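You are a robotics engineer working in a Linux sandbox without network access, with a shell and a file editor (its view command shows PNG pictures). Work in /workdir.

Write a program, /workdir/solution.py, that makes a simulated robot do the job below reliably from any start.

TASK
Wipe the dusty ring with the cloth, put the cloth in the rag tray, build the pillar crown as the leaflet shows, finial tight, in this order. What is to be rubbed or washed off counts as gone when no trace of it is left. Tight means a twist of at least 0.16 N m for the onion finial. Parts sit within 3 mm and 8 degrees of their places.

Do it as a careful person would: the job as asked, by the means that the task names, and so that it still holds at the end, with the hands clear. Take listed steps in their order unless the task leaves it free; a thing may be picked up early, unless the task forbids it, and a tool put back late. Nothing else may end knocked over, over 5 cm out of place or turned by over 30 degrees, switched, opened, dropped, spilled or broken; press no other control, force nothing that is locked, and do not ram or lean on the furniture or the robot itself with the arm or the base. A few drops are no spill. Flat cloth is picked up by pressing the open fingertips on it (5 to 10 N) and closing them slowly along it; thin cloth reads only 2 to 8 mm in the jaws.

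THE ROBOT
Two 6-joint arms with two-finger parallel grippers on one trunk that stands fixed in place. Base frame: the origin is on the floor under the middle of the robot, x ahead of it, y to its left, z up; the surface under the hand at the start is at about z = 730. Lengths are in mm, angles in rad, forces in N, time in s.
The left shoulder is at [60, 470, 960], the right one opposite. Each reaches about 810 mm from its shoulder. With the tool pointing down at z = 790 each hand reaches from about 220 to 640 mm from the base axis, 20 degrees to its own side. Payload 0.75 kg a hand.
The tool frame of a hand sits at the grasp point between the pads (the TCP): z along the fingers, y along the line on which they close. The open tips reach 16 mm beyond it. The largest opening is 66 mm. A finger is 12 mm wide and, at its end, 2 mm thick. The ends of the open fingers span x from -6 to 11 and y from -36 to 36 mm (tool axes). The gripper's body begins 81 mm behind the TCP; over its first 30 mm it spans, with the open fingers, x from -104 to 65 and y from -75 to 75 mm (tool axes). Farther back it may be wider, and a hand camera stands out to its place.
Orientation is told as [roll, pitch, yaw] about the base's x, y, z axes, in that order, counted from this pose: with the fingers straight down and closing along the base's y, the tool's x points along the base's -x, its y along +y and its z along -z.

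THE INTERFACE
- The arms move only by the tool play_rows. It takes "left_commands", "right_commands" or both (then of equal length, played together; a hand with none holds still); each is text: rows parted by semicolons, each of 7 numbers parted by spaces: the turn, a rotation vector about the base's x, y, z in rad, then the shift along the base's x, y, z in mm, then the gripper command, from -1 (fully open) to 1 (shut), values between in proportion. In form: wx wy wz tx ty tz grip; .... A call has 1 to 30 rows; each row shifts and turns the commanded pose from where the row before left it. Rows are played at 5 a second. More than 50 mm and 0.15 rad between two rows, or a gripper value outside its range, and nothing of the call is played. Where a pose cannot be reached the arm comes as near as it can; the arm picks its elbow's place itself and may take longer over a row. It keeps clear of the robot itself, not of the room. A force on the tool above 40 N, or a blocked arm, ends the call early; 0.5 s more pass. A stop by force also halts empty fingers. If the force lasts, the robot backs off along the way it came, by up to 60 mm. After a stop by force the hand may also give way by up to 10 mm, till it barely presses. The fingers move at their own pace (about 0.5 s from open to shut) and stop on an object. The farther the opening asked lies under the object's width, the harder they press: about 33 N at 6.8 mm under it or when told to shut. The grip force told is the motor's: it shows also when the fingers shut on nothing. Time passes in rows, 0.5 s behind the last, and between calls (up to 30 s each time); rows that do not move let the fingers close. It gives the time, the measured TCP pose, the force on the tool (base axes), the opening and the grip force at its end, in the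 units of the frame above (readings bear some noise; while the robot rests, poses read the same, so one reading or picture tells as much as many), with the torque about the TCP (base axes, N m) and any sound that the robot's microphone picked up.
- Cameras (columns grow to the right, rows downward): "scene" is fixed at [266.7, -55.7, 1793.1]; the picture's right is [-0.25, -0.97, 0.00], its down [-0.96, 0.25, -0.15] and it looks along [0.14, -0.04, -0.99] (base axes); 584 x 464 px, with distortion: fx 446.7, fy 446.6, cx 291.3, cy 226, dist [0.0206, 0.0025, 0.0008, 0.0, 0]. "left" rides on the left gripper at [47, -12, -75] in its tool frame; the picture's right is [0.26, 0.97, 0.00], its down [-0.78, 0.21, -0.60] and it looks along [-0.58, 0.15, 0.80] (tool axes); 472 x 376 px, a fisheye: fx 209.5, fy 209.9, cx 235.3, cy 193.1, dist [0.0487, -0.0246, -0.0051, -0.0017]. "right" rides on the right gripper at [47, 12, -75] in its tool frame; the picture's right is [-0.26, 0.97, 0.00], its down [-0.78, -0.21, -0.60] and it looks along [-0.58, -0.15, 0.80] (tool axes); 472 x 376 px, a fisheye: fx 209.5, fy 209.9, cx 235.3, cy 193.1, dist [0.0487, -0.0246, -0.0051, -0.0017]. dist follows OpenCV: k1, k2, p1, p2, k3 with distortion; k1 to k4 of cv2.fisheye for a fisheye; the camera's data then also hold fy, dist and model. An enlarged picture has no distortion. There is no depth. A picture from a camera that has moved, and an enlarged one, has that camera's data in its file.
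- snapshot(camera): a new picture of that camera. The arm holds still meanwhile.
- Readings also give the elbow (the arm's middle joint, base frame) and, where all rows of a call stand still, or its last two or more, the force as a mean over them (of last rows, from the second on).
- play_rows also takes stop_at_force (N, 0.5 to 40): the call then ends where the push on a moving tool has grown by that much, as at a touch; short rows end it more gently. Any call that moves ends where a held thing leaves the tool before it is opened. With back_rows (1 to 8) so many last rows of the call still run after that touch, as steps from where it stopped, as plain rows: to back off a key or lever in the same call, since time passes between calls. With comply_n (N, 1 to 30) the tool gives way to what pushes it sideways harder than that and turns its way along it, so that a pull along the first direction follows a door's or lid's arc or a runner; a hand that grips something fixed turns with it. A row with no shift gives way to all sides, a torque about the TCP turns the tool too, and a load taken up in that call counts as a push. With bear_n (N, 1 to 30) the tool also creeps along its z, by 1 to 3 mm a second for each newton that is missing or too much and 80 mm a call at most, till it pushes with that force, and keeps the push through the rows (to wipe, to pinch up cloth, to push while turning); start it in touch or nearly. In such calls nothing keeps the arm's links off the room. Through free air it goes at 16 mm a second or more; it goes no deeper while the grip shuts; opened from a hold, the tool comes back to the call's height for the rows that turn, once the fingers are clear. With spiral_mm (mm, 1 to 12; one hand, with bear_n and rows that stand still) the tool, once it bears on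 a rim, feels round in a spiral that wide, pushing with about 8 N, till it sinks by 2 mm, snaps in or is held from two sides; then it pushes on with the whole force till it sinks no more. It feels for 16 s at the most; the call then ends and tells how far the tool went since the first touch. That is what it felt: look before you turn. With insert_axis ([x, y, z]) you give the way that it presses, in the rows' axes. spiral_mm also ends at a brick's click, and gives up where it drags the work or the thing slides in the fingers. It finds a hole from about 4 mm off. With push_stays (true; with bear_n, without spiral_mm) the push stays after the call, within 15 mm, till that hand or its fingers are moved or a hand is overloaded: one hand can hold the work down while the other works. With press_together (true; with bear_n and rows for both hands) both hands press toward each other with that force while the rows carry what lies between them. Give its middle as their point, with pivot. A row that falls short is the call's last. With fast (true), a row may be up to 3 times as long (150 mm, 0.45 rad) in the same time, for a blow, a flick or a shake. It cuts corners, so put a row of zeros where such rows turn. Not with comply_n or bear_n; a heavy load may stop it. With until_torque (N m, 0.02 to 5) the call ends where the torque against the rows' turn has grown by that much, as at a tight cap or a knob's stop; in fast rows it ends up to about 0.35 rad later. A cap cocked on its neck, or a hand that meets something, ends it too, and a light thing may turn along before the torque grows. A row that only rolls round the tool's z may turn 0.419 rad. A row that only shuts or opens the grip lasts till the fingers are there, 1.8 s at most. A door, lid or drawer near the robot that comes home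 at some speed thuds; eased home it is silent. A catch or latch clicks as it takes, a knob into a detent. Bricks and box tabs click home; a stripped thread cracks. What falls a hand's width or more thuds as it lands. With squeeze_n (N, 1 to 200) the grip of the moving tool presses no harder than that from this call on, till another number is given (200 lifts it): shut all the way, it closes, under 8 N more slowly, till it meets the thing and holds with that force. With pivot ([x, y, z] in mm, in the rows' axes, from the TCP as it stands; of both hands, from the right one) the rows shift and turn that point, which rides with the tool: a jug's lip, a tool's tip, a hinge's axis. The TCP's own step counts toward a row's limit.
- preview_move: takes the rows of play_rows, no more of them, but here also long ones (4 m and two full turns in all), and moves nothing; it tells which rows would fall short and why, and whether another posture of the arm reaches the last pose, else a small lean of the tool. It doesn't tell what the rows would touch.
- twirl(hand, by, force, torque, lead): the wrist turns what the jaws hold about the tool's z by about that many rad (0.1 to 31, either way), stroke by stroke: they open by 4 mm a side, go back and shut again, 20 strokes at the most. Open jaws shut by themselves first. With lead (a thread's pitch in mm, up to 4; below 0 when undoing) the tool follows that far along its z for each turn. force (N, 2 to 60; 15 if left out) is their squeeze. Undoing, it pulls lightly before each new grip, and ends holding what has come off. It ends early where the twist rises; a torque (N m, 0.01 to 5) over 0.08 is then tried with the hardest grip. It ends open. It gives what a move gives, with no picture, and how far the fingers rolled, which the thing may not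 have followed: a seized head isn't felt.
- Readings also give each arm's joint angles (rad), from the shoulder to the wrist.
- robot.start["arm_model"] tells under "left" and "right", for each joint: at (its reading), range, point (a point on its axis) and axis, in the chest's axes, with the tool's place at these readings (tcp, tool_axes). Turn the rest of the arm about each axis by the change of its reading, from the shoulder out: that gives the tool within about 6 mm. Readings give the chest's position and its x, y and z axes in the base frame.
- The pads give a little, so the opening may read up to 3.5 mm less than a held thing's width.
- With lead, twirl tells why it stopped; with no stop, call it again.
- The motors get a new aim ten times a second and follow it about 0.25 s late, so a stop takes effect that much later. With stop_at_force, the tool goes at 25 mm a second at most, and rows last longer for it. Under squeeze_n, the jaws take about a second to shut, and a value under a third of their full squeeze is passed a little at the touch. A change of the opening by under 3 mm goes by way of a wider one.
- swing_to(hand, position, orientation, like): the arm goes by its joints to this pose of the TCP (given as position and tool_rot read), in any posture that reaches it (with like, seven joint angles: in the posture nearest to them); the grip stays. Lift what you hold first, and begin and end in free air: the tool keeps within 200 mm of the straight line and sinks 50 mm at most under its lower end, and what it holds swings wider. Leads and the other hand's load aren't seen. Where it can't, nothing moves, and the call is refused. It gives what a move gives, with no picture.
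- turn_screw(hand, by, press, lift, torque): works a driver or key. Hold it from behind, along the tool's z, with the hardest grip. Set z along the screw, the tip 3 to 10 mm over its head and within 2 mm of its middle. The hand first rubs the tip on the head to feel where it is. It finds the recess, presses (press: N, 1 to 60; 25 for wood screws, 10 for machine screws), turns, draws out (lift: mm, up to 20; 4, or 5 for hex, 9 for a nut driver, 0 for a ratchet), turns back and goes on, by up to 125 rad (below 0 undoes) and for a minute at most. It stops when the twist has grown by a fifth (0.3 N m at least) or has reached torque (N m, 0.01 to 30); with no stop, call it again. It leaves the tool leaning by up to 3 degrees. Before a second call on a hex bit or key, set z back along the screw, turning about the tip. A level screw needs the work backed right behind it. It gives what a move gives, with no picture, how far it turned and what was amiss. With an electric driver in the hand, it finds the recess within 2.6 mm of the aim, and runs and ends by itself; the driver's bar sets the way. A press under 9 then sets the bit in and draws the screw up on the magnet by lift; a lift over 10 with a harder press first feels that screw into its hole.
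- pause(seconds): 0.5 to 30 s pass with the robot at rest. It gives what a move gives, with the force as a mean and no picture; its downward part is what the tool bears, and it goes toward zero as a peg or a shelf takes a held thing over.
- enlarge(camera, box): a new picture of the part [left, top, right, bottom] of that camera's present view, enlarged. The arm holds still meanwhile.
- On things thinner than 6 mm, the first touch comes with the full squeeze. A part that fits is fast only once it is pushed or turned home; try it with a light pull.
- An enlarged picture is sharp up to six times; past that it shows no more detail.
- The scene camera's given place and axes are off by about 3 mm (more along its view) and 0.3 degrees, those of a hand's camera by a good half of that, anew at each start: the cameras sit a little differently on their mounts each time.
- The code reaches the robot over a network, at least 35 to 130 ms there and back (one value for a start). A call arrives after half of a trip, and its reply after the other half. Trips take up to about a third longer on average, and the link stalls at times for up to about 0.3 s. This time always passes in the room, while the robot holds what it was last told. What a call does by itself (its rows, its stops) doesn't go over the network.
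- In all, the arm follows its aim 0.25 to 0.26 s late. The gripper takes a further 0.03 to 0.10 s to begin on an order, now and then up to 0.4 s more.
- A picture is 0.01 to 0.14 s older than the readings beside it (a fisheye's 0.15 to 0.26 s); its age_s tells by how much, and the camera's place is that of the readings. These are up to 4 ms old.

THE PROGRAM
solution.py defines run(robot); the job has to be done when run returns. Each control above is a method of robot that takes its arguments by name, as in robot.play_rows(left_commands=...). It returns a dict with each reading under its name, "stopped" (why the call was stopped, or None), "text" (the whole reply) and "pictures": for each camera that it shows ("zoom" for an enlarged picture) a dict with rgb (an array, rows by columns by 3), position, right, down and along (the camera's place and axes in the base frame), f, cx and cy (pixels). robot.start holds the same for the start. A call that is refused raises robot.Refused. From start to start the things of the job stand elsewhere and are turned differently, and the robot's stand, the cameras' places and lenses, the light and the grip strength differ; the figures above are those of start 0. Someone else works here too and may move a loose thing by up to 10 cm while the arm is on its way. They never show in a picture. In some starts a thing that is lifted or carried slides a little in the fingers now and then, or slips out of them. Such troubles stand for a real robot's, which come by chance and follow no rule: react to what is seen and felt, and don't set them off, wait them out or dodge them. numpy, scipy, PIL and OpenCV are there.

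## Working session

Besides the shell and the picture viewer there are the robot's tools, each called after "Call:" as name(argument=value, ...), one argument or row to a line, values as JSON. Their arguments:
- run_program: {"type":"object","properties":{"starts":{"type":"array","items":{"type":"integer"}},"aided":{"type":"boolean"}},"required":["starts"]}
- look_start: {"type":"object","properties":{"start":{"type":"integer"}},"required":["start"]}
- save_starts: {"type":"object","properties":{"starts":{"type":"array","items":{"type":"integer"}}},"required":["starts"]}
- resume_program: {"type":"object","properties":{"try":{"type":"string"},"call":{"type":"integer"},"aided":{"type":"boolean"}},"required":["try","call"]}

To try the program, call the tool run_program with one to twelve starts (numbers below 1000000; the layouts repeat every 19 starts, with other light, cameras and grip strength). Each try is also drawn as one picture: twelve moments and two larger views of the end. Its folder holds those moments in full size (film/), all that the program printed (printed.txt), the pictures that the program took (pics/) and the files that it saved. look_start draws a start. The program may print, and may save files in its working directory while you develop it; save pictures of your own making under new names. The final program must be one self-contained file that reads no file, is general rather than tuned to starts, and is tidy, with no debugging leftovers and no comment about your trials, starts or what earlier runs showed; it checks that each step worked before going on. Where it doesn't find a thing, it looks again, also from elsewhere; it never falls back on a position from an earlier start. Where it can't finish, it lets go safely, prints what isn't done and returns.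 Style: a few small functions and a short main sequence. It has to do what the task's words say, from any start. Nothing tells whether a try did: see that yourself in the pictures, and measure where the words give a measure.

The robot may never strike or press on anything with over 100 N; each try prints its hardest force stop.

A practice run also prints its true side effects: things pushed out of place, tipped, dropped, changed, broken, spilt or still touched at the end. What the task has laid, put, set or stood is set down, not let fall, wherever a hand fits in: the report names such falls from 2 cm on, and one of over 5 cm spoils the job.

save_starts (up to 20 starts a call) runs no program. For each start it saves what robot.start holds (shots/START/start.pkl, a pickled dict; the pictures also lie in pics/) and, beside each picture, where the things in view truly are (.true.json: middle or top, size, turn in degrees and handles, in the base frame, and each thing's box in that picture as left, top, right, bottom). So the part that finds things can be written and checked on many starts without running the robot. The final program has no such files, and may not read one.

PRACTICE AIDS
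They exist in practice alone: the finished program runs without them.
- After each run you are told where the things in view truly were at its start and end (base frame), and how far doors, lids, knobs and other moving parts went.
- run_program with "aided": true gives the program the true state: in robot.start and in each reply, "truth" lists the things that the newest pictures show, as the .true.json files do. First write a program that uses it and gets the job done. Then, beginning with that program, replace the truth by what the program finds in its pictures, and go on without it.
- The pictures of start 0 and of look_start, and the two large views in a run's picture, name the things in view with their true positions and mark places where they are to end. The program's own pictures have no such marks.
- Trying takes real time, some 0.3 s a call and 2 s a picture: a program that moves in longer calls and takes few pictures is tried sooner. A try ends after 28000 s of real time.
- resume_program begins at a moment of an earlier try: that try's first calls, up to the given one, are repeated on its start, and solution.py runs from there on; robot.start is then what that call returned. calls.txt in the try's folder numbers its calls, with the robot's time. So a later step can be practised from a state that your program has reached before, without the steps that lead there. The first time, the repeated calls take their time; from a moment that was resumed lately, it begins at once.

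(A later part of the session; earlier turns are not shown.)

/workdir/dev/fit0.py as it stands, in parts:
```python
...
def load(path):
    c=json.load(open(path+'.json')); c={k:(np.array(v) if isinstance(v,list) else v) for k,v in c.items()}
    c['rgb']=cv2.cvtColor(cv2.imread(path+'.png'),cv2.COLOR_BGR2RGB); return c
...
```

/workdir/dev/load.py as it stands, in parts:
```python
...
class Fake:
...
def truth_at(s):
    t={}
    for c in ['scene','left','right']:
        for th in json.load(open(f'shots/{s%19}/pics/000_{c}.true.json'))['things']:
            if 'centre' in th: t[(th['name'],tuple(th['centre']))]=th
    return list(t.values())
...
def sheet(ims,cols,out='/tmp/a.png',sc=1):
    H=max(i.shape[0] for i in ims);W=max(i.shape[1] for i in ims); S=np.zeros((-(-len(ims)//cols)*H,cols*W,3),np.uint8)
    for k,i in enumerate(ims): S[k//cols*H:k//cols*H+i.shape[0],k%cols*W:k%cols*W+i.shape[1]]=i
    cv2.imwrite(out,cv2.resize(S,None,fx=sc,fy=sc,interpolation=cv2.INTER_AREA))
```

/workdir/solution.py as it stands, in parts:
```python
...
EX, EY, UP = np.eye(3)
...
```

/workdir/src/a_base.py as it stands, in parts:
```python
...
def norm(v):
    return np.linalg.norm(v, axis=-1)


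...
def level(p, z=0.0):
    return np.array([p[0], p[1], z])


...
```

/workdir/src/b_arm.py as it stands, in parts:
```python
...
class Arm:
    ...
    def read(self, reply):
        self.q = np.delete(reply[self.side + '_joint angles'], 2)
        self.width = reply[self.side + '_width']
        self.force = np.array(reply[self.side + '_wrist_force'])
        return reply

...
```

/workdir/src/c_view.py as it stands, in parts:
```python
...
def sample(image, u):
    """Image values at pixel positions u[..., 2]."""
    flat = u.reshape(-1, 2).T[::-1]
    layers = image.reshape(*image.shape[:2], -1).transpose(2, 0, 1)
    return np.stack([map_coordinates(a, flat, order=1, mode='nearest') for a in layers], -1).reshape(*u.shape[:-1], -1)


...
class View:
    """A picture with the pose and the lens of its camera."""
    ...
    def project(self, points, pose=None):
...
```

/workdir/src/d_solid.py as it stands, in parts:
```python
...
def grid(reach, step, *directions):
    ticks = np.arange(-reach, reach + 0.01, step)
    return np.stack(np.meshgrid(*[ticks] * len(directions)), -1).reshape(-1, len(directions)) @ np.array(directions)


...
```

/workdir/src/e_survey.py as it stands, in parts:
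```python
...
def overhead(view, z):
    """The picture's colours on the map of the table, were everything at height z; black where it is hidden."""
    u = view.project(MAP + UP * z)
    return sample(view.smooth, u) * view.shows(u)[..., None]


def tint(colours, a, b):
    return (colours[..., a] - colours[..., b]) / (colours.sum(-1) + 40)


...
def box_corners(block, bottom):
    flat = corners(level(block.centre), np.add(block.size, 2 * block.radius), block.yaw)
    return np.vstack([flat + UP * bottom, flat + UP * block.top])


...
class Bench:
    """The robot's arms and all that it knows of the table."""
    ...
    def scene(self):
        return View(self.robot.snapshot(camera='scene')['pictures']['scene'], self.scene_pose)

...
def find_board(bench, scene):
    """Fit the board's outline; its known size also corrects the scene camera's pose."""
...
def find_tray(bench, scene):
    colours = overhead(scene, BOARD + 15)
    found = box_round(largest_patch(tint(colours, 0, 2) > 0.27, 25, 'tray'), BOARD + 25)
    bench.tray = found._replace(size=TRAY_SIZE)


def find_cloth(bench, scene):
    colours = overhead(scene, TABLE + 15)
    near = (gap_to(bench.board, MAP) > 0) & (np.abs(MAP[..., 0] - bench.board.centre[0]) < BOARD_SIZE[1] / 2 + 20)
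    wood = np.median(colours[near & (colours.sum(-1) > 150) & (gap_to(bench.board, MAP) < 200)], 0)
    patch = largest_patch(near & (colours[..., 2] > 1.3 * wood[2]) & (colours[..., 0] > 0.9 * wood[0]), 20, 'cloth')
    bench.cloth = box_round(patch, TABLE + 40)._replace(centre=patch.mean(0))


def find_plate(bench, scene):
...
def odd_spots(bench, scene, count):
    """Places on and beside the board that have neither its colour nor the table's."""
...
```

```bash
cd /workdir; cat src/c_view.py src/d_solid.py
```

```text
# ---------------------------------------------------------------- pictures

def axes_of(picture):
    return np.array([picture['right'], picture['down'], picture['along']]).T


def sample(image, u):
    """Image values at pixel positions u[..., 2]."""
    flat = u.reshape(-1, 2).T[::-1]
    layers = image.reshape(*image.shape[:2], -1).transpose(2, 0, 1)
    return np.stack([map_coordinates(a, flat, order=1, mode='nearest') for a in layers], -1).reshape(*u.shape[:-1], -1)


def grain_of(image):
    """The direction of the local edge as (cos, sin) of twice its normal's angle, shrunk where it is faint."""
    gx, gy = (cv2.Sobel(image, cv2.CV_32F, *d, scale=1 / 8) for d in ((1, 0), (0, 1)))
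    parts = np.stack([(gx * gx - gy * gy).sum(2), (2 * gx * gy).sum(2), (gx * gx + gy * gy).sum(2)], -1)
    parts = cv2.GaussianBlur(parts, (0, 0), 0.7)
    return parts[..., :2] / (parts[..., 2:] + 0.03)


class View:
    """A picture with the pose and the lens of its camera."""

    def __init__(self, picture, pose=None):
        self.rgb = np.asarray(picture['rgb'], np.float32)
        self.eye, self.axes = pose or (np.array(picture['position']), axes_of(picture))
        self.focal = np.array([picture['f'], picture.get('fy') or picture['f']])
        self.middle = np.array([picture['cx'], picture['cy']])
        self.fisheye = picture.get('model') == 'fisheye'
        self.k = np.zeros(4) if picture.get('dist') is None else picture['dist']
        self.size = np.array(self.rgb.shape[1::-1])
        self.smooth = cv2.GaussianBlur(self.rgb, (0, 0), 0.8)
        self.green = (self.smooth[..., 1] - self.smooth[..., 0]) / (self.smooth.sum(2) + 40)
        self.grain = grain_of(np.sqrt(self.smooth + 4))
        self.clear = np.zeros(self.rgb.shape[:2], np.uint8)
        self.clear[3:-3, 3:-3] = 1
        if self.fisheye:
            rows, columns = np.indices(self.clear.shape)
            self.clear[np.hypot(columns - self.middle[0], rows - self.middle[1]) > 1.07 * self.focal[0]] = 0

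    def project(self, points, pose=None):
        eye, axes = pose or (self.eye, self.axes)
        d = (points - eye) @ axes
        off, k = norm(d[..., :2]) + 1e-9, self.k
        if self.fisheye:
            t = np.minimum(np.arctan2(off, d[..., 2]), 1.35)
            radius = t * (1 + t ** 2 * (k[0] + t ** 2 * (k[1] + t ** 2 * (k[2] + t ** 2 * k[3]))))
        else:
            t = off / np.maximum(d[..., 2], 1)
            radius = t * (1 + t ** 2 * (k[0] + t ** 2 * k[1]))
        return d[..., :2] * (radius / off)[..., None] * self.focal + self.middle

    def shows(self, u):
        at = np.clip(np.rint(u), 0, self.size - 1).astype(int)
        return self.clear[at[..., 1], at[..., 0]] > 0

    def hide(self, points):
        """Leave out what a convex body through these points covers."""
        cv2.fillConvexPoly(self.clear, cv2.convexHull(np.rint(self.project(points)).astype(np.int32)), 0)

    def board_edges(self, lines):
        """Strength of the step from wood to green along search lines."""
        colour, green = sample(self.smooth, lines), sample(self.green, lines)[..., 0]
        tint = colour[..., 1] - colour[..., 0]
        woody = (green < -0.015) & (colour[..., 2] > 0.42 * colour[..., 0])
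        near = np.ones((1, 9), np.uint8)
        both = cv2.dilate(np.uint8(woody), near) & cv2.dilate(np.uint8(green > 0.015), near)
        return np.maximum(tint[:, 2:] - tint[:, :-2], 0) * both[:, 1:-1] / 6

    def any_edges(self, lines):
        """Strength of any change of colour along search lines."""
        colour = np.sqrt(sample(self.smooth, lines) + 4)
        return norm(colour[:, 2:] - colour[:, :-2]) / 0.5


def match(views, outline, pixels, spread, reaches, edges=View.any_edges):
    """Fit parameters, expected at zero within spread, so that model curves lie on the pictures' edges.

    outline(x, view) gives points and tangents; pixels(x, view, points) projects them.
    Returns the parameters and the share of the visible points that lie on an edge.
    """
    spread = np.array(spread, float)
    x = np.zeros(len(spread))
    for reach in reaches:
        found = [nearest_edges(view, *outline(x, view), pixels, x, spread, reach, edges) for view in views]
        J, gap, weight = (np.concatenate(part) for part in zip(*found))
        step = np.zeros(len(x))
        for scale in (reach / 1.5, reach / 3, reach / 5, reach / 5):
            w = weight / (1 + ((gap - J @ step) / max(scale, 0.4)) ** 2) / max(scale, 1) ** 2
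            step = np.linalg.solve(J.T * w @ J + np.eye(len(x)), J.T * w @ gap - x / spread)
        x = x + step * spread
    return x, weight @ (np.abs(gap - J @ step) < 1) / (len(gap) + 10)


def nearest_edges(view, points, tangents, pixels, x, spread, reach, edges):
    """For each visible point: how it moves with x, the way to the best edge across it, and a weight."""
    u = pixels(x, view, points)
    seen = view.shows(u)
    points, tangents, u = points[seen], tangents[seen], u[seen]
    if not len(u):
        return np.zeros((0, len(x))), np.zeros(0), np.zeros(0)
    across = unit(pixels(x, view, points + 0.1 * tangents) - u)[:, ::-1] * [1, -1]
    offsets = np.arange(-reach - 1, reach + 1.1, 0.5)
    lines = u[:, None] + offsets[:, None] * across[:, None]
    offsets, strength = offsets[1:-1], edges(view, lines) * view.shows(lines[:, 1:-1])
    before, here, after = strength[:, :-2], strength[:, 1:-1], strength[:, 2:]
    peaks = np.sqrt(here) * (here >= before) * (here > after) * np.exp(-0.7 * (offsets[1:-1] / reach) ** 2)
    best = np.arange(len(u)), peaks.argmax(1)
    fine = (after - before)[best] / (4 * (2 * here - before - after)[best] + 1e-6)
    J = [((pixels(x + d, view, points) - u) * across).sum(1) * 100 for d in np.diag(spread) / 100]
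    return np.array(J).T, offsets[1:-1][best[1]] + np.clip(fine, -0.3, 0.3), np.minimum(here[best], 1) * (peaks[best] > 0)


def polygon(points, count):
    """Points and tangents along the sides of a closed polygon."""
    sides = np.roll(points, -1, 0) - points
    along = points[:, None] + np.linspace(0.04, 0.96, count)[:, None] * sides[:, None]
    return along.reshape(-1, 3), np.repeat(unit(sides), count, 0)


# ---------------------------------------------------------------- turned parts

Sighting = namedtuple('Sighting', 'score quality pose')


class Solid:
    """A turned body, given by its half section as (radius, height) corners, counter-clockwise."""

    def __init__(self, section):
        self.section = np.array(section, float)
        self.radius, self.height = self.section.max(0)
        filled = np.zeros((int(self.height * 4) + 9, int(self.radius * 4) + 9), np.uint8)
        cv2.fillPoly(filled, [np.rint(self.section * 4 + [0, 4]).astype(np.int32)], 1)
        self.inside = cv2.erode(filled, np.ones((5, 5), np.uint8))

    def outline(self, eye):
        """Points and tangents of the rims and the silhouette seen from eye, in the body's own axes."""
        start, side = self.section, np.roll(self.section, -1, 0) - self.section
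        normal = unit(side)[:, ::-1] * [1, -1]
        # A face at the angle a from the eye's side looks toward the eye where swing * cos(a) + bias > 0.
        swing = normal[:, 0] * norm(eye[:2])
        bias = normal[:, 1] * eye[2] - (normal * start).sum(1)
        curves = []
        for i, (r, z) in enumerate(start):
            a = np.linspace(-np.pi, np.pi, int(r * 2.2), endpoint=False)
            if normal[i] @ normal[i - 1] > 0.5:
                a = a[(swing[i] * np.cos(a) + bias[i]) * (swing[i - 1] * np.cos(a) + bias[i - 1]) < 0]
            curves += [(r, z, b, 0, 0, 1) for b in a]
            if abs(bias[i]) < abs(swing[i]) and r + side[i, 0] / 2 > 1:
                a, count = np.arccos(-bias[i] / swing[i]), int(norm(side[i]) / 2.5 + 0.7)
                curves += [(*(start[i] + side[i] * (k + 0.5) / count), b, *unit(side[i]), 0)
                           for k in range(count) for b in (a, -a)]
        r, z, a, dr, dz, da = np.array(curves).T
        c, s = np.cos(a + np.arctan2(eye[1], eye[0])), np.sin(a + np.arctan2(eye[1], eye[0]))
        points, tangents = np.c_[r * c, r * s, z], np.c_[dr * c - da * s, dr * s + da * c, dz]
        rays = points[:, None] + np.geomspace(1.5, 70, 30)[:, None] * unit(eye - points)[:, None]
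        cell = np.clip(np.stack([rays[..., 2] + 1, norm(rays[..., :2])], -1) * 4, 0, np.array(self.inside.shape) - 1)
        seen = ~self.inside[cell[..., 0].astype(int), cell[..., 1].astype(int)].any(1)
        return points[seen], tangents[seen]


def arc(radius, height, first, last, count):
    a = np.radians(np.linspace(first, last, count))
    return list(zip(radius * np.cos(a), height + radius * np.sin(a)))


def stepped_ring(a, b, c):
    return Solid([(a - 1.7, 0), (a, 0), (a, 12), (b, 12), (b, 18), (c, 18), (c, 24), (13, 24), (13, 22), (c - 1.7, 22),
                  (c - 1.7, 16), (b - 1.7, 16), (b - 1.7, 10), (a - 1.7, 10)])


def pillar_above(height):
    """The bare length of the pillar, with its stud; heights count from the board."""
    return Solid([(0, height), (12.3, height), (12.3, 134), (10.8, 135.8), (3.5, 135.8), (3.5, 149), (0, 149)])


WIDE_RING, NARROW_RING = stepped_ring(30, 25.8, 21.3), stepped_ring(25, 22.7, 20.1)
BAND = Solid([(13.3, 0), (17, 0), (18.2, 2.7), (17, 5.3), (18.2, 8), (17, 10.7), (18.2, 13.3), (17, 16), (13.3, 16)])
GLOBE = Solid([(13.2, 0), *arc(27.1, 22, -54.3, -9, 5), (28.2, 22), *arc(27.1, 22, 9, 54.3, 5), (13.2, 44)])
FINIAL = Solid([(0, 0), (26.8, 0), (26.8, 3.5), (14.2, 3.5), (14.2, 13), *arc(21.1, 31.5, -54, 54, 9),
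                (7, 53.5), (3.8, 60), (1.8, 67), (0, 67)])


def evidence(view, points, tangents, shifts):
    """For each shift of the curves: their length on the picture's edges, less a toll on the rest, and their length in sight."""
    u = view.project(points)
    t = unit(view.project(points + 0.1 * tangents) - u)
    rays = unit(points - view.eye) * norm(points.mean(0) - view.eye)
    weight = 1 / np.exp(-(norm(rays[:, None] - rays) / 2.8) ** 2).sum(1)
    at = view.project(points + shifts[:, None])
    seen = view.shows(at)
    at = np.clip(np.rint(at), 0, view.size - 1).astype(int)
    grain = view.grain[at[..., 1], at[..., 0]]
    agree = grain[..., 0] * (t[:, 1] ** 2 - t[:, 0] ** 2) - grain[..., 1] * 2 * t[:, 0] * t[:, 1]
    return ((agree - 0.3) * seen) @ weight, seen @ weight


def grid(reach, step, *directions):
    ticks = np.arange(-reach, reach + 0.01, step)
    return np.stack(np.meshgrid(*[ticks] * len(directions)), -1).reshape(-1, len(directions)) @ np.array(directions)


def posed_outline(solid, pose, eye):
    p, R = pose
    points, tangents = solid.outline((eye - p) @ R)
    return p + points @ R.T, tangents @ R.T


def refine(view, solid, pose, spread, frame, reaches=(4, 3, 2, 2)):
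    """Fit a solid's pose; spread holds the expected shifts and turns along the axes of frame."""
    def moved(x):
        return pose[0] + frame @ x[:3], turn(frame @ x[3:]) @ pose[1]

    def outline(x, view):
        p, R = moved(x)
        return solid.outline((view.eye - p) @ R)

    def pixels(x, view, points):
        p, R = moved(x)
        return view.project(p + points @ R.T)

    pose = moved(match([view], outline, pixels, spread, reaches)[0])
    score, length = evidence(view, *posed_outline(solid, pose, view.eye), np.zeros((1, 3)))
    return Sighting(score[0], score[0] / (length[0] + 5), pose)


def locate(view, solid, guesses, shifts, spread, frame=np.eye(3), tries=3):
    """Search round the guessed poses, refine the best places and return the best Sighting."""
    found = []
    for p, R in guesses:
        scores = evidence(view, *posed_outline(solid, (p, R), view.eye), shifts)[0]
        for _ in range(tries):
            best = shifts[scores.argmax()]
            found.append((scores.max(), (p + best, R)))
            scores[norm(shifts - best) < 3] = -np.inf
    found.sort(key=lambda f: -f[0])
    return max((refine(view, solid, pose, spread, frame) for _, pose in found[:tries]), key=lambda f: f.score)
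```

```bash
cd /workdir; cat src/e_survey.py; cat dev/load.py dev/z3.py dev/mk.sh /tmp/t.py
```

```text
# ---------------------------------------------------------------- the bench and what is on it

PARK = np.array([-0.7, -0.19, 1.91, 0, 1.42, 0])
LOOKOUTS = np.array([[0.15, -0.4, 2.28, 0.86, 0.74, 1.74], [0.59, -0.22, 2.06, 0.0, 1.13, 0.24],
                     [0.23, 0.42, 1.43, 0.91, 1.7, -0.19], [0.69, 0.36, 1.26, 0.0, 1.49, -2.1],
                     [1.3, 0.38, 1.42, -1.09, 1.3, -1.07]])
CELL = 2.5
MAP = np.stack(np.meshgrid(np.arange(120, 800, CELL), np.arange(-700, 700, CELL), [0.0], indexing='ij'), -1)[:, :, 0]
Block = namedtuple('Block', 'centre size yaw radius top')


def gap_to(block, points):
    """Level distance of points from a rounded block, negative inside."""
    d = np.abs(((points - block.centre) @ turn(UP * block.yaw))[..., :2]) - np.array(block.size) / 2
    return norm(np.maximum(d, 0)) + np.minimum(d.max(-1), 0) - block.radius


def overhead(view, z):
    """The picture's colours on the map of the table, were everything at height z; black where it is hidden."""
    u = view.project(MAP + UP * z)
    return sample(view.smooth, u) * view.shows(u)[..., None]


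def tint(colours, a, b):
    return (colours[..., a] - colours[..., b]) / (colours.sum(-1) + 40)


def disc(diameter):
    return cv2.getStructuringElement(cv2.MORPH_ELLIPSE, (int(diameter / CELL) | 1,) * 2)


def largest_patch(mask, width, name):
    """Map points of the largest patch that is at least width across."""
    count, labels, stats, _ = cv2.connectedComponentsWithStats(cv2.morphologyEx(np.uint8(mask), cv2.MORPH_OPEN, disc(width)))
    if count < 2:
        raise Trouble('the %s is not in sight' % name)
    return MAP[labels == 1 + stats[1:, cv2.CC_STAT_AREA].argmax()]


def box_round(points, top):
    centre, size, degrees = cv2.minAreaRect(np.float32(points[:, :2]))
    return Block(level(centre), sorted(size)[::-1], np.radians(degrees + 90 * (size[0] < size[1])), 0, top)


def box_corners(block, bottom):
    flat = corners(level(block.centre), np.add(block.size, 2 * block.radius), block.yaw)
    return np.vstack([flat + UP * bottom, flat + UP * block.top])


class Part:
    """A piece of the crown. Its pose is in the base frame, or in the tool frame of its holder."""

    def __init__(self, name, solid, pinch):
        self.name, self.solid, self.pinch = name, solid, pinch
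        self.pose = self.holder = None
        self.fitted = False

    def block(self):
        p, R = self.pose
        lean = norm(R[:2, 2])
        top = max(p[2], p[2] + R[2, 2] * self.solid.height) + lean * self.solid.radius
        return Block(p + R[:, 2] * self.solid.height / 2, (0, 0), 0, self.solid.radius + lean * self.solid.height / 2, top)


class Bench:
    """The robot's arms and all that it knows of the table."""

    def __init__(self, robot):
        self.robot = robot
        self.left, self.right = self.arms = Arm(robot, 'left'), Arm(robot, 'right')
        self.rings = [Part('dusty ring', WIDE_RING, 10), Part('first band', BAND, 10), Part('globe', GLOBE, 22),
                      Part('second band', BAND, 10), Part('bright ring', NARROW_RING, 10)]
        self.finial = Part('finial', FINIAL, 31)
        self.parts = self.rings + [self.finial]
        self.board = self.tray = self.plate = self.cloth = self.scene_pose = None
        self.cloth_away = False

    def loose(self):
        return [part for part in self.parts if not part.fitted and not part.holder]

    def stack_height(self):
        return 10 + sum(part.solid.height for part in self.rings if part.fitted)

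    def column(self):
        """The pillar with what sits on it."""
        return Block(self.plate.centre, (0, 0), 0, 12.5, BOARD + 149)

    def scene(self):
        return View(self.robot.snapshot(camera='scene')['pictures']['scene'], self.scene_pose)

    def zoom(self, scene, place, radius):
        u = scene.project(corners(level(place, BOARD + 15), (2 * radius, 2 * radius), 0))
        box = np.r_[np.maximum(u.min(0), 0), np.minimum(u.max(0), scene.size - 1)]
        return View(self.robot.enlarge(camera='scene', box=[int(v) for v in box])['pictures']['zoom'], self.scene_pose)


def find_board(bench, scene):
    """Fit the board's outline; its known size also corrects the scene camera's pose."""
    rough = box_round(largest_patch(tint(overhead(scene, BOARD), 1, 0) > 0.015, 15, 'board'), BOARD)

    def camera(x):
        return scene.eye + x[3:6], turn(x[6:]) @ scene.axes

    def pixels(x, view, points):
        return view.project(level(rough.centre + x[:3], BOARD) + points @ turn(UP * (rough.yaw + x[2])).T, camera(x))

    x, share = match([scene], lambda x, view: polygon(corners(np.zeros(3), BOARD_SIZE, 0), 60), pixels,
                     [20, 20, 0.05, 1, 1, 4, 0.003, 0.003, 0.001], [8, 4, 2, 2], View.board_edges)
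    if share < 0.25:
        raise Trouble('the edges of the board are not clear')
    bench.board = Block(level(rough.centre + x[:3]), BOARD_SIZE, rough.yaw + x[2], 0, BOARD)
    scene.eye, scene.axes = bench.scene_pose = camera(x)


def find_tray(bench, scene):
    colours = overhead(scene, BOARD + 15)
    found = box_round(largest_patch(tint(colours, 0, 2) > 0.27, 25, 'tray'), BOARD + 25)
    bench.tray = found._replace(size=TRAY_SIZE)


def find_cloth(bench, scene):
    colours = overhead(scene, TABLE + 15)
    near = (gap_to(bench.board, MAP) > 0) & (np.abs(MAP[..., 0] - bench.board.centre[0]) < BOARD_SIZE[1] / 2 + 20)
    wood = np.median(colours[near & (colours.sum(-1) > 150) & (gap_to(bench.board, MAP) < 200)], 0)
    patch = largest_patch(near & (colours[..., 2] > 1.3 * wood[2]) & (colours[..., 0] > 0.9 * wood[0]), 20, 'cloth')
    bench.cloth = box_round(patch, TABLE + 40)._replace(centre=patch.mean(0))


def find_plate(bench, scene):
    colours = overhead(scene, BOARD + 10)
    grey = (tint(colours, 1, 0) < 0.015) & (gap_to(bench.board, MAP) < 0) & (gap_to(bench.tray, MAP) > 10)
    cover = cv2.filter2D(np.float32(grey), -1, np.float32(disc(125)))
    rough = MAP.reshape(-1, 3)[cover.argmax()]
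    view, shifts = bench.zoom(scene, rough, 110), grid(30, 1.5, EX, EY)

    def rim(yaw):
        return polygon(corners(level(rough, BOARD + 9), np.subtract(PLATE_SIZE, 2), yaw), 16)

    stud = evidence(view, *posed_outline(pillar_above(bench.stack_height()), (level(rough, BOARD), np.eye(3)), view.eye), shifts)[0]
    yaws = np.radians(np.arange(0, 90, 2))
    scores = np.array([evidence(view, *rim(yaw), shifts)[0] + stud for yaw in yaws])
    yaw, shift = np.unravel_index(scores.argmax(), scores.shape)
    if scores.max() < 12:
        raise Trouble('the plate is not in sight')
    bench.plate = Block(rough + shifts[shift], PLATE_SIZE, yaws[yaw], 0, BOARD + 10)


def hide_fixtures(bench, view):
    blocks = [bench.tray._replace(radius=3), bench.plate._replace(radius=2), bench.column()]
    for block in blocks + ([bench.cloth._replace(radius=5, top=BOARD)] if bench.cloth else []):
        view.hide(box_corners(block, BOARD))
    return view


def odd_spots(bench, scene, count):
    """Places on and beside the board that have neither its colour nor the table's."""
    colours = overhead(hide_fixtures(bench, scene), BOARD + 15)
    outside, warmth = gap_to(bench.board, MAP), tint(colours, 0, 2)
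    near = (colours.sum(-1) > 0) & (outside < 130) & (np.abs(MAP[..., 0] - bench.board.centre[0]) < BOARD_SIZE[1] / 2 + 10)
    wooden = np.abs(warmth - np.median(warmth[near & (outside > 20)])) < 0.06
    odd = near & (tint(colours, 1, 0) < 0.015) & ~(wooden & (outside > -12))
    cover = cv2.filter2D(np.float32(odd), -1, np.float32(disc(42)) / disc(42).sum())
    cover, spots = cv2.GaussianBlur(cover, (0, 0), 2), []
    while len(spots) < count and cover.max() > 0.16:
        spots.append(MAP.reshape(-1, 3)[cover.argmax()])
        cover[norm(MAP - spots[-1]) < 45] = 0
    return spots


def rest_poses(bench, solid, place):
    """The ways in which a part may stand near a place: on the board, on the table, or tilted over the edge."""
    outside = gap_to(bench.board, place)
    poses = [(level(place, z), np.eye(3)) for z, fits in ((BOARD, outside < 15), (TABLE, outside > 5)) if fits]
    if -15 < outside < 45:
        outward = unit(np.array([gap_to(bench.board, place + d) - outside for d in np.eye(3)]))
        poses += [(level(place, TABLE + solid.radius * np.sin(a)), turn(np.cross(UP, outward) * a)) for a in (0.28, 0.42)]
    return poses


def brassiness(view, pose):
    rim = pose[0] + np.array([heading(a) * 15.5 + UP * 16 for a in range(0, 360, 15)]) @ pose[1].T
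    return np.median(tint(sample(view.smooth, view.project(rim)), 0, 2))


def find_parts(bench, scene):
    """Tell the loose parts apart by fitting each one's shape at each odd spot."""
    parts = bench.loose()
    spots, table = odd_spots(bench, scene, len(parts) + 3), []
    for spot in spots:
        view = hide_fixtures(bench, bench.zoom(scene, spot, 90))
        fits = {solid: locate(view, solid, rest_poses(bench, solid, spot), grid(24, 1.2, EX, EY), [2, 2, 1, 0.03, 0.03, 0.03], tries=2)
                for solid in {part.solid for part in parts}}
        brass = brassiness(view, (fits[BAND] if BAND in fits else fits[parts[0].solid]).pose) > 0.2
        table.append([fits[part.solid]._replace(score=fits[part.solid].score - 15 * (brass != (part.solid is BAND))) for part in parts])
    DEBUG(spots, table)
    for part in parts:
        part.pose = None
    if spots:
        for i, j in zip(*linear_sum_assignment([[-fit.score for fit in row] for row in table])):
            if table[i][j].score > 3:
                parts[j].pose = table[i][j].pose


def calibrate(bench, arm):
    """Find the arm's joint offsets and its camera's seat from pictures of the board."""
    readings = {}
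    for q in LOOKOUTS:
        arm.swing(q)
        readings[arm.look()] = arm.q
    rim = polygon(box_corners(bench.board, BOARD)[:4], 40)
    spread = np.r_[[0.04] * 6, [6.0] * 3, [1.0] * 3, [0.003] * 3, 3.0]
    arm.errors, share = match(list(readings), lambda x, view: rim,
                              lambda x, view, points: view.project(points, arm.camera(readings[view], x)),
                              spread, [40, 30, 20, 10, 5, 3, 2], View.board_edges)
    if share < 0.3:
        raise Trouble('the %s camera does not make out the board' % arm.side)


def survey(bench):
    """Find everything in the scene picture; the arms must be parked."""
    scene = bench.scene()
    if bench.board is None:
        find_board(bench, scene)
    if not bench.cloth_away:
        find_tray(bench, scene)
        find_cloth(bench, scene)
    find_plate(bench, scene)
    if bench.loose():
        find_parts(bench, scene)


import glob,pickle,json,sys,os
os.chdir('/workdir')
for f in sorted(glob.glob('src/[a-y]_*.py')): exec(compile(open(f).read(),f,'exec'))
np.set_printoptions(precision=2, suppress=True, linewidth=170)
class Fake:
    def __init__(s,n): s.start=pickle.load(open(f'shots/{n}/start.pkl','rb'))
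def truth_at(s):
    t={}
    for c in ['scene','left','right']:
        for th in json.load(open(f'shots/{s%19}/pics/000_{c}.true.json'))['things']:
            if 'centre' in th: t[(th['name'],tuple(th['centre']))]=th
    return list(t.values())
def draw(v,P,s=2,col=(255,0,255),im=None,pose=None):
    if im is None: im=cv2.resize(v.rgb[...,::-1].astype(np.uint8),None,fx=s,fy=s,interpolation=cv2.INTER_CUBIC)
    for u in v.project(np.reshape(P,(-1,3)),pose):
        if np.abs(u).max()<3000: cv2.circle(im,(int(round((u[0]+.5)*s-.5)),int(round((u[1]+.5)*s-.5))),1 if s>1.5 else 0,col,-1)
    return im
def sheet(ims,cols,out='/tmp/a.png',sc=1):
    H=max(i.shape[0] for i in ims);W=max(i.shape[1] for i in ims); S=np.zeros((-(-len(ims)//cols)*H,cols*W,3),np.uint8)
    for k,i in enumerate(ims): S[k//cols*H:k//cols*H+i.shape[0],k%cols*W:k%cols*W+i.shape[1]]=i
    cv2.imwrite(out,cv2.resize(S,None,fx=sc,fy=sc,interpolation=cv2.INTER_AREA))
import pickle
LOG=[]
def DEBUG(*a): LOG.append(a)
class Rec:
    def __init__(s,r): s.r=r; s.start=r.start; s.log=[]
    def __getattr__(s,n):
        def f(**k):
            o=getattr(s.r,n)(**k)
            if n in('snapshot','enlarge'): s.log.append((n,k,o))
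            return o
        return f
def run(robot):
    np.set_printoptions(precision=1,suppress=True,linewidth=200)
    robot=Rec(robot); b=Bench(robot)
    for a in b.arms: a.swing(PARK)
    try:
        survey(b)
        T=robot.log[0][2]['truth']; e=[]
        for p in b.parts:
            c=[t['centre'] for t in T if 'centre' in t and p.name.split()[-1] in t['name'] and (p.name.split()[0] in t['name'] or 'ring' not in p.name)]
            e.append(min(norm((p.block().centre-x)[:2]) for x in c) if p.pose else -1)
        for n,x in(('plate',b.plate),('tray',b.tray),('cloth',b.cloth)): e.append(min(norm((x.centre-t['centre'])[:2]) for t in T if n in t['name'] and 'centre' in t))
        print(len(LOG[0][0]),np.array(e))
    finally: pickle.dump((robot.start,robot.log),open('rec.pkl','wb'))
#!/bin/bash
cat /workdir/src/[a-y]_*.py "$@" > /workdir/solution.py
exec(open('/workdir/dev/load.py').read())
import time
LOG=[]
def DEBUG(*a): LOG.append(a)
for s in (95, 96, 97, 98, 100, 101, 102, 104, 105, 109, 110, 111):
    rec=pickle.load(open(f'runs/017_start{s}/rec.pkl','rb')); rb=Fake(0); rb.start=rec['start']; rb.snapshot=lambda camera:{'pictures':{'scene':rec['scene']}}
    b=Bench(rb); b.zoom=lambda sc,p,r:min([View(z,b.scene_pose) for z in rec['zoom'][1:]],key=lambda v:norm(v.project(level(p,742))-v.size/2))
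    t0=time.time(); survey(b); T=truth_at(s); e=[]
    for p in b.parts:
        c=[t['centre'] for t in T if p.name.split()[-1] in t['name'] and (p.name.split()[0] in t['name'] or 'ring' not in p.name)]
        e.append(min(norm((p.block().centre-x)[:2]) for x in c) if p.pose else -1)
    for n,x in(('plate',b.plate),('tray',b.tray),('cloth',b.cloth)): e.append(min(norm((x.centre-t['centre'])[:2]) for t in T if n in t['name']))
    print(s,len(LOG[-1][0]),np.round(e),round(time.time()-t0,1),b.scene_pose[0]-rec['scene']['position'])
```

```bash
cd /workdir; cat > /tmp/t2.py <<'E'
exec(open('/workdir/dev/load.py').read())
def DEBUG(*a): pass
ims=[]
for s in (95, 96, 100, 110):
    rec=pickle.load(open(f'runs/017_start{s}/rec.pkl','rb')); rb=Fake(0); rb.start=rec['start']; rb.snapshot=lambda camera:{'pictures':{'scene':rec['scene']}}
    b=Bench(rb); b.zoom=lambda sc,p,r:min([View(z,b.scene_pose) for z in rec['zoom'][1:]],key=lambda v:norm(v.project(level(p,742))-v.size/2))
    sc=b.scene(); find_board(b,sc); find_tray(b,sc); find_cloth(b,sc); find_plate(b,sc)
    im=overhead(sc,757)[...,::-1].astype(np.uint8).copy()
    im=cv2.resize(im,None,fx=1.6,fy=1.6,interpolation=cv2.INTER_CUBIC)
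    px=lambda p:(int((p[1]+700)/2.5*1.6),int((p[0]-120)/2.5*1.6))
    for i,p in enumerate(odd_spots(b,sc,9)): cv2.putText(im,str(i),px(p),0,0.6,(255,0,255),2)
    for bl in (b.tray,b.cloth,b.plate):
        cv2.polylines(im,[np.array([px(p) for p in box_corners(bl,0)[:4]])],True,(0,0,255),1)
    ims.append(im)
sheet(ims,2)
E
python3 /tmp/t2.py
```

```text
(no output)
```

View /tmp/a.png

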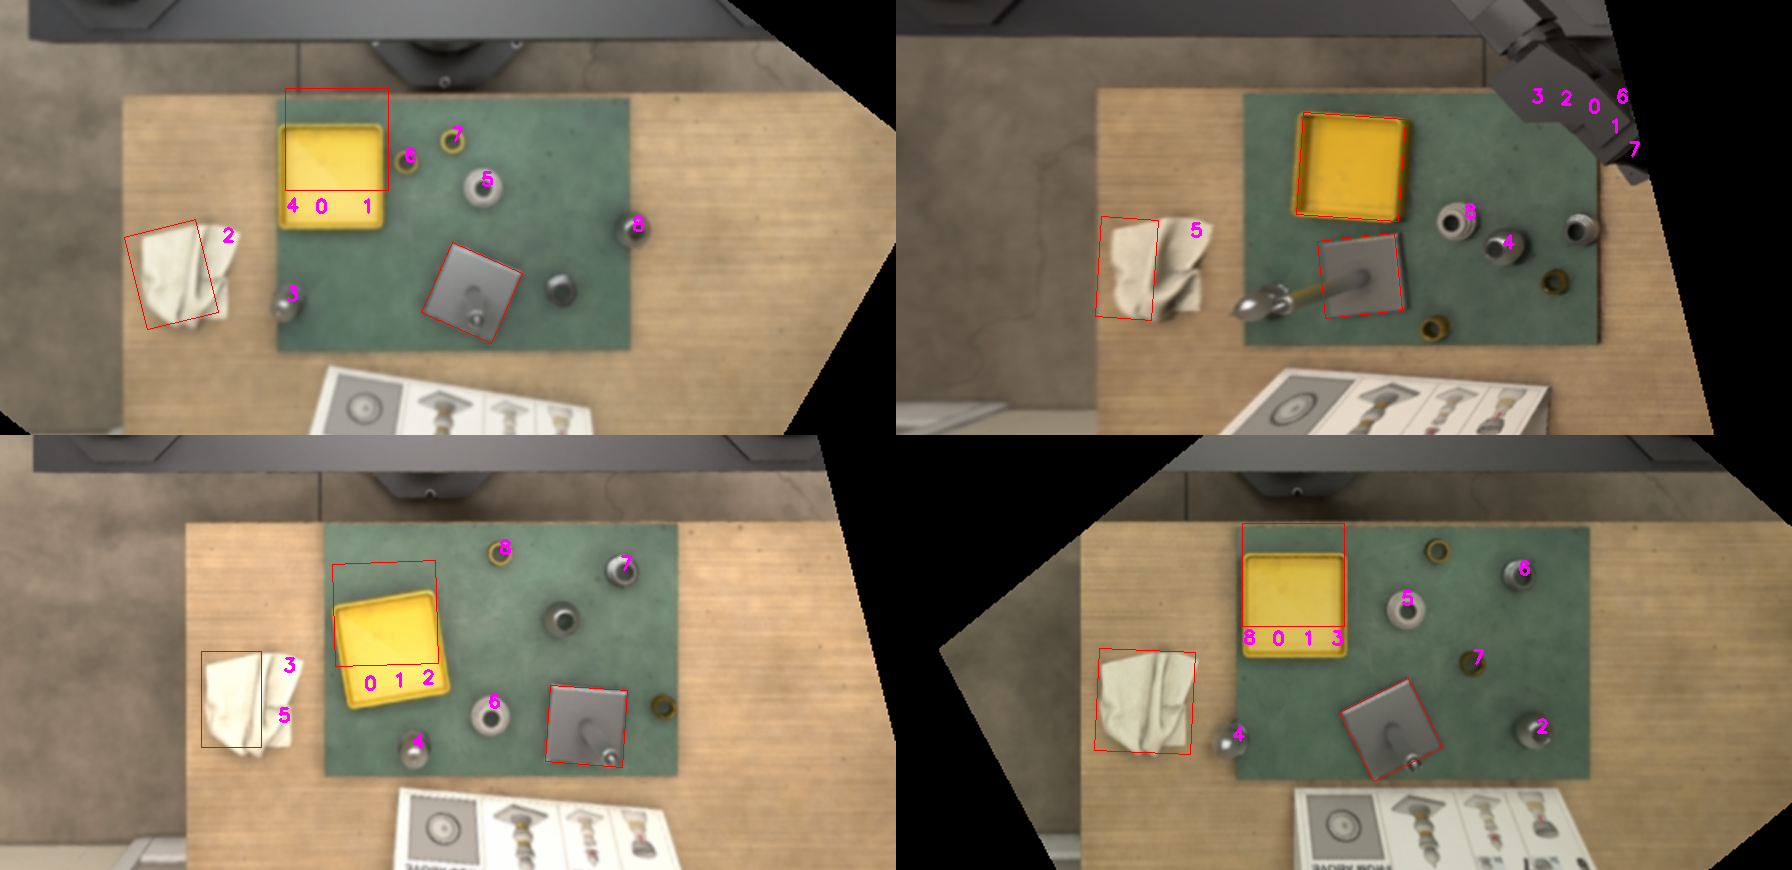

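```bash
cd /workdir; cat > /tmp/t3.py <<'E'
exec(open('/workdir/dev/load.py').read())
def DEBUG(*a): pass
for s in list(range(19))+[95, 96, 97, 98, 100, 101, 102, 104, 105, 109, 110, 111]:
    if s<19: p=Fake(s).start['pictures']['scene']
    else: p=pickle.load(open(f'runs/017_start{s}/rec.pkl','rb'))['scene']
    v=View(p); T=truth_at(s)
    out=[]
    for n,z in(('tray',746),('cloth',745)):
        c=[t['centre'] for t in T if n in t['name']][0]
        P=level(c,z)+grid(45,5,EX,EY); col=sample(v.smooth,v.project(P))
        out+=[np.median(col,0).round(), np.percentile(tint(col,1,2),[5,50]).round(2),np.percentile(tint(col,0,2),[50]).round(2)]
    P=np.array([520,-500,730.])*[1,-1,1]+grid(30,5,EX,EY); col=sample(v.smooth,v.project(P))
    out+=[np.median(col,0).round(), np.percentile(tint(col,1,2),[50]).round(2),np.percentile(tint(col,0,2),[50]).round(2)]
    print(s,v.eye.round(),round(p['f']),*(out if s>18 else []))
E
python3 /tmp/t3.py
```

```text
0 [ 267.  -56. 1793.] 447
1 [  24. -237. 2048.] 630
2 [ 147.   66. 1775.] 510
3 [  37.  115. 1881.] 393
4 [ 190.   99. 1773.] 487
5 [ 237.  152. 1802.] 358
6 [ 244. -114. 1788.] 467
7 [ 116.  215. 1936.] 412
8 [ 110.   81. 2104.] 630
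9 [ -62.  -24. 2079.] 630
10 [ 110.   -2. 2117.] 630
11 [ 148.   39. 2128.] 630
12 [ 224. -201. 1768.] 528
13 [ 240. -271. 1720.] 449
14 [ 157.  -72. 1758.] 461
15 [  44. -114. 1757.] 539
16 [ 332. -328. 1745.] 419
17 [  83. -131. 1746.] 442
18 [ 126. -329. 2079.] 630
95 [ 275.   -0. 1794.] 407 [250. 220. 103.] [0.17 0.19] [0.24] [228. 221. 198.] [0.03 0.03] [0.04] [195. 165. 126.] [0.07] [0.13]
96 [ 229.  912. 1766.] 630 [222. 172.  43.] [0.25 0.27] [0.37] [207. 192. 165.] [0.04 0.04] [0.07] [156. 127.  95.] [0.08] [0.15]
97 [ 354.  626. 1646.] 415 [222. 177.  59.] [0.21 0.24] [0.33] [208. 196. 164.] [0.05 0.05] [0.07] [171. 141. 100.] [0.09] [0.16]
98 [ 118. -251. 1734.] 520 [229. 181.  59.] [0.23 0.24] [0.33] [210. 195. 163.] [0.05 0.05] [0.08] [161. 131.  92.] [0.09] [0.16]
100 [ 205.  -63. 1801.] 449 [255. 235. 102.] [0.19 0.21] [0.24] [253. 248. 220.] [0.02 0.04] [0.04] [207. 170. 129.] [0.08] [0.14]
101 [ 129.  -96. 1764.] 474 [234. 186.  67.] [0.21 0.23] [0.32] [217. 200. 171.] [0.04 0.05] [0.07] [169. 137.  99.] [0.09] [0.16]
102 [ 116. -240. 2146.] 630 [238. 196.  77.] [0.19 0.21] [0.29] [217. 202. 170.] [0.05 0.05] [0.07] [177. 144. 103.] [0.09] [0.16]
104 [ -43. -266. 2066.] 630 [254. 204.  58.] [0.24 0.26] [0.35] [235. 222. 192.] [0.04 0.04] [0.06] [191. 158. 116.] [0.08] [0.15]
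105 [ 141. -422. 1880.] 624 [216. 181.  68.] [0.21 0.22] [0.29] [188. 183. 162.] [0.04 0.04] [0.05] [156. 134. 100.] [0.08] [0.13]
109 [ 132.  -50. 1755.] 481 [230. 190.  73.] [0.21 0.22] [0.29] [213. 206. 176.] [0.04 0.05] [0.06] [173. 148. 106.] [0.09] [0.15]
110 [ 200. -176. 1790.] 525 [216. 188.  81.] [0.19 0.2 ] [0.26] [206. 199. 170.] [0.04 0.05] [0.06] [148. 125.  90.] [0.09] [0.14]
111 [ 285.  -77. 1766.] 352 [255. 227. 104.] [0.18 0.2 ] [0.24] [249. 235. 207.] [0.03 0.04] [0.06] [196. 161. 121.] [0.08] [0.15]
```

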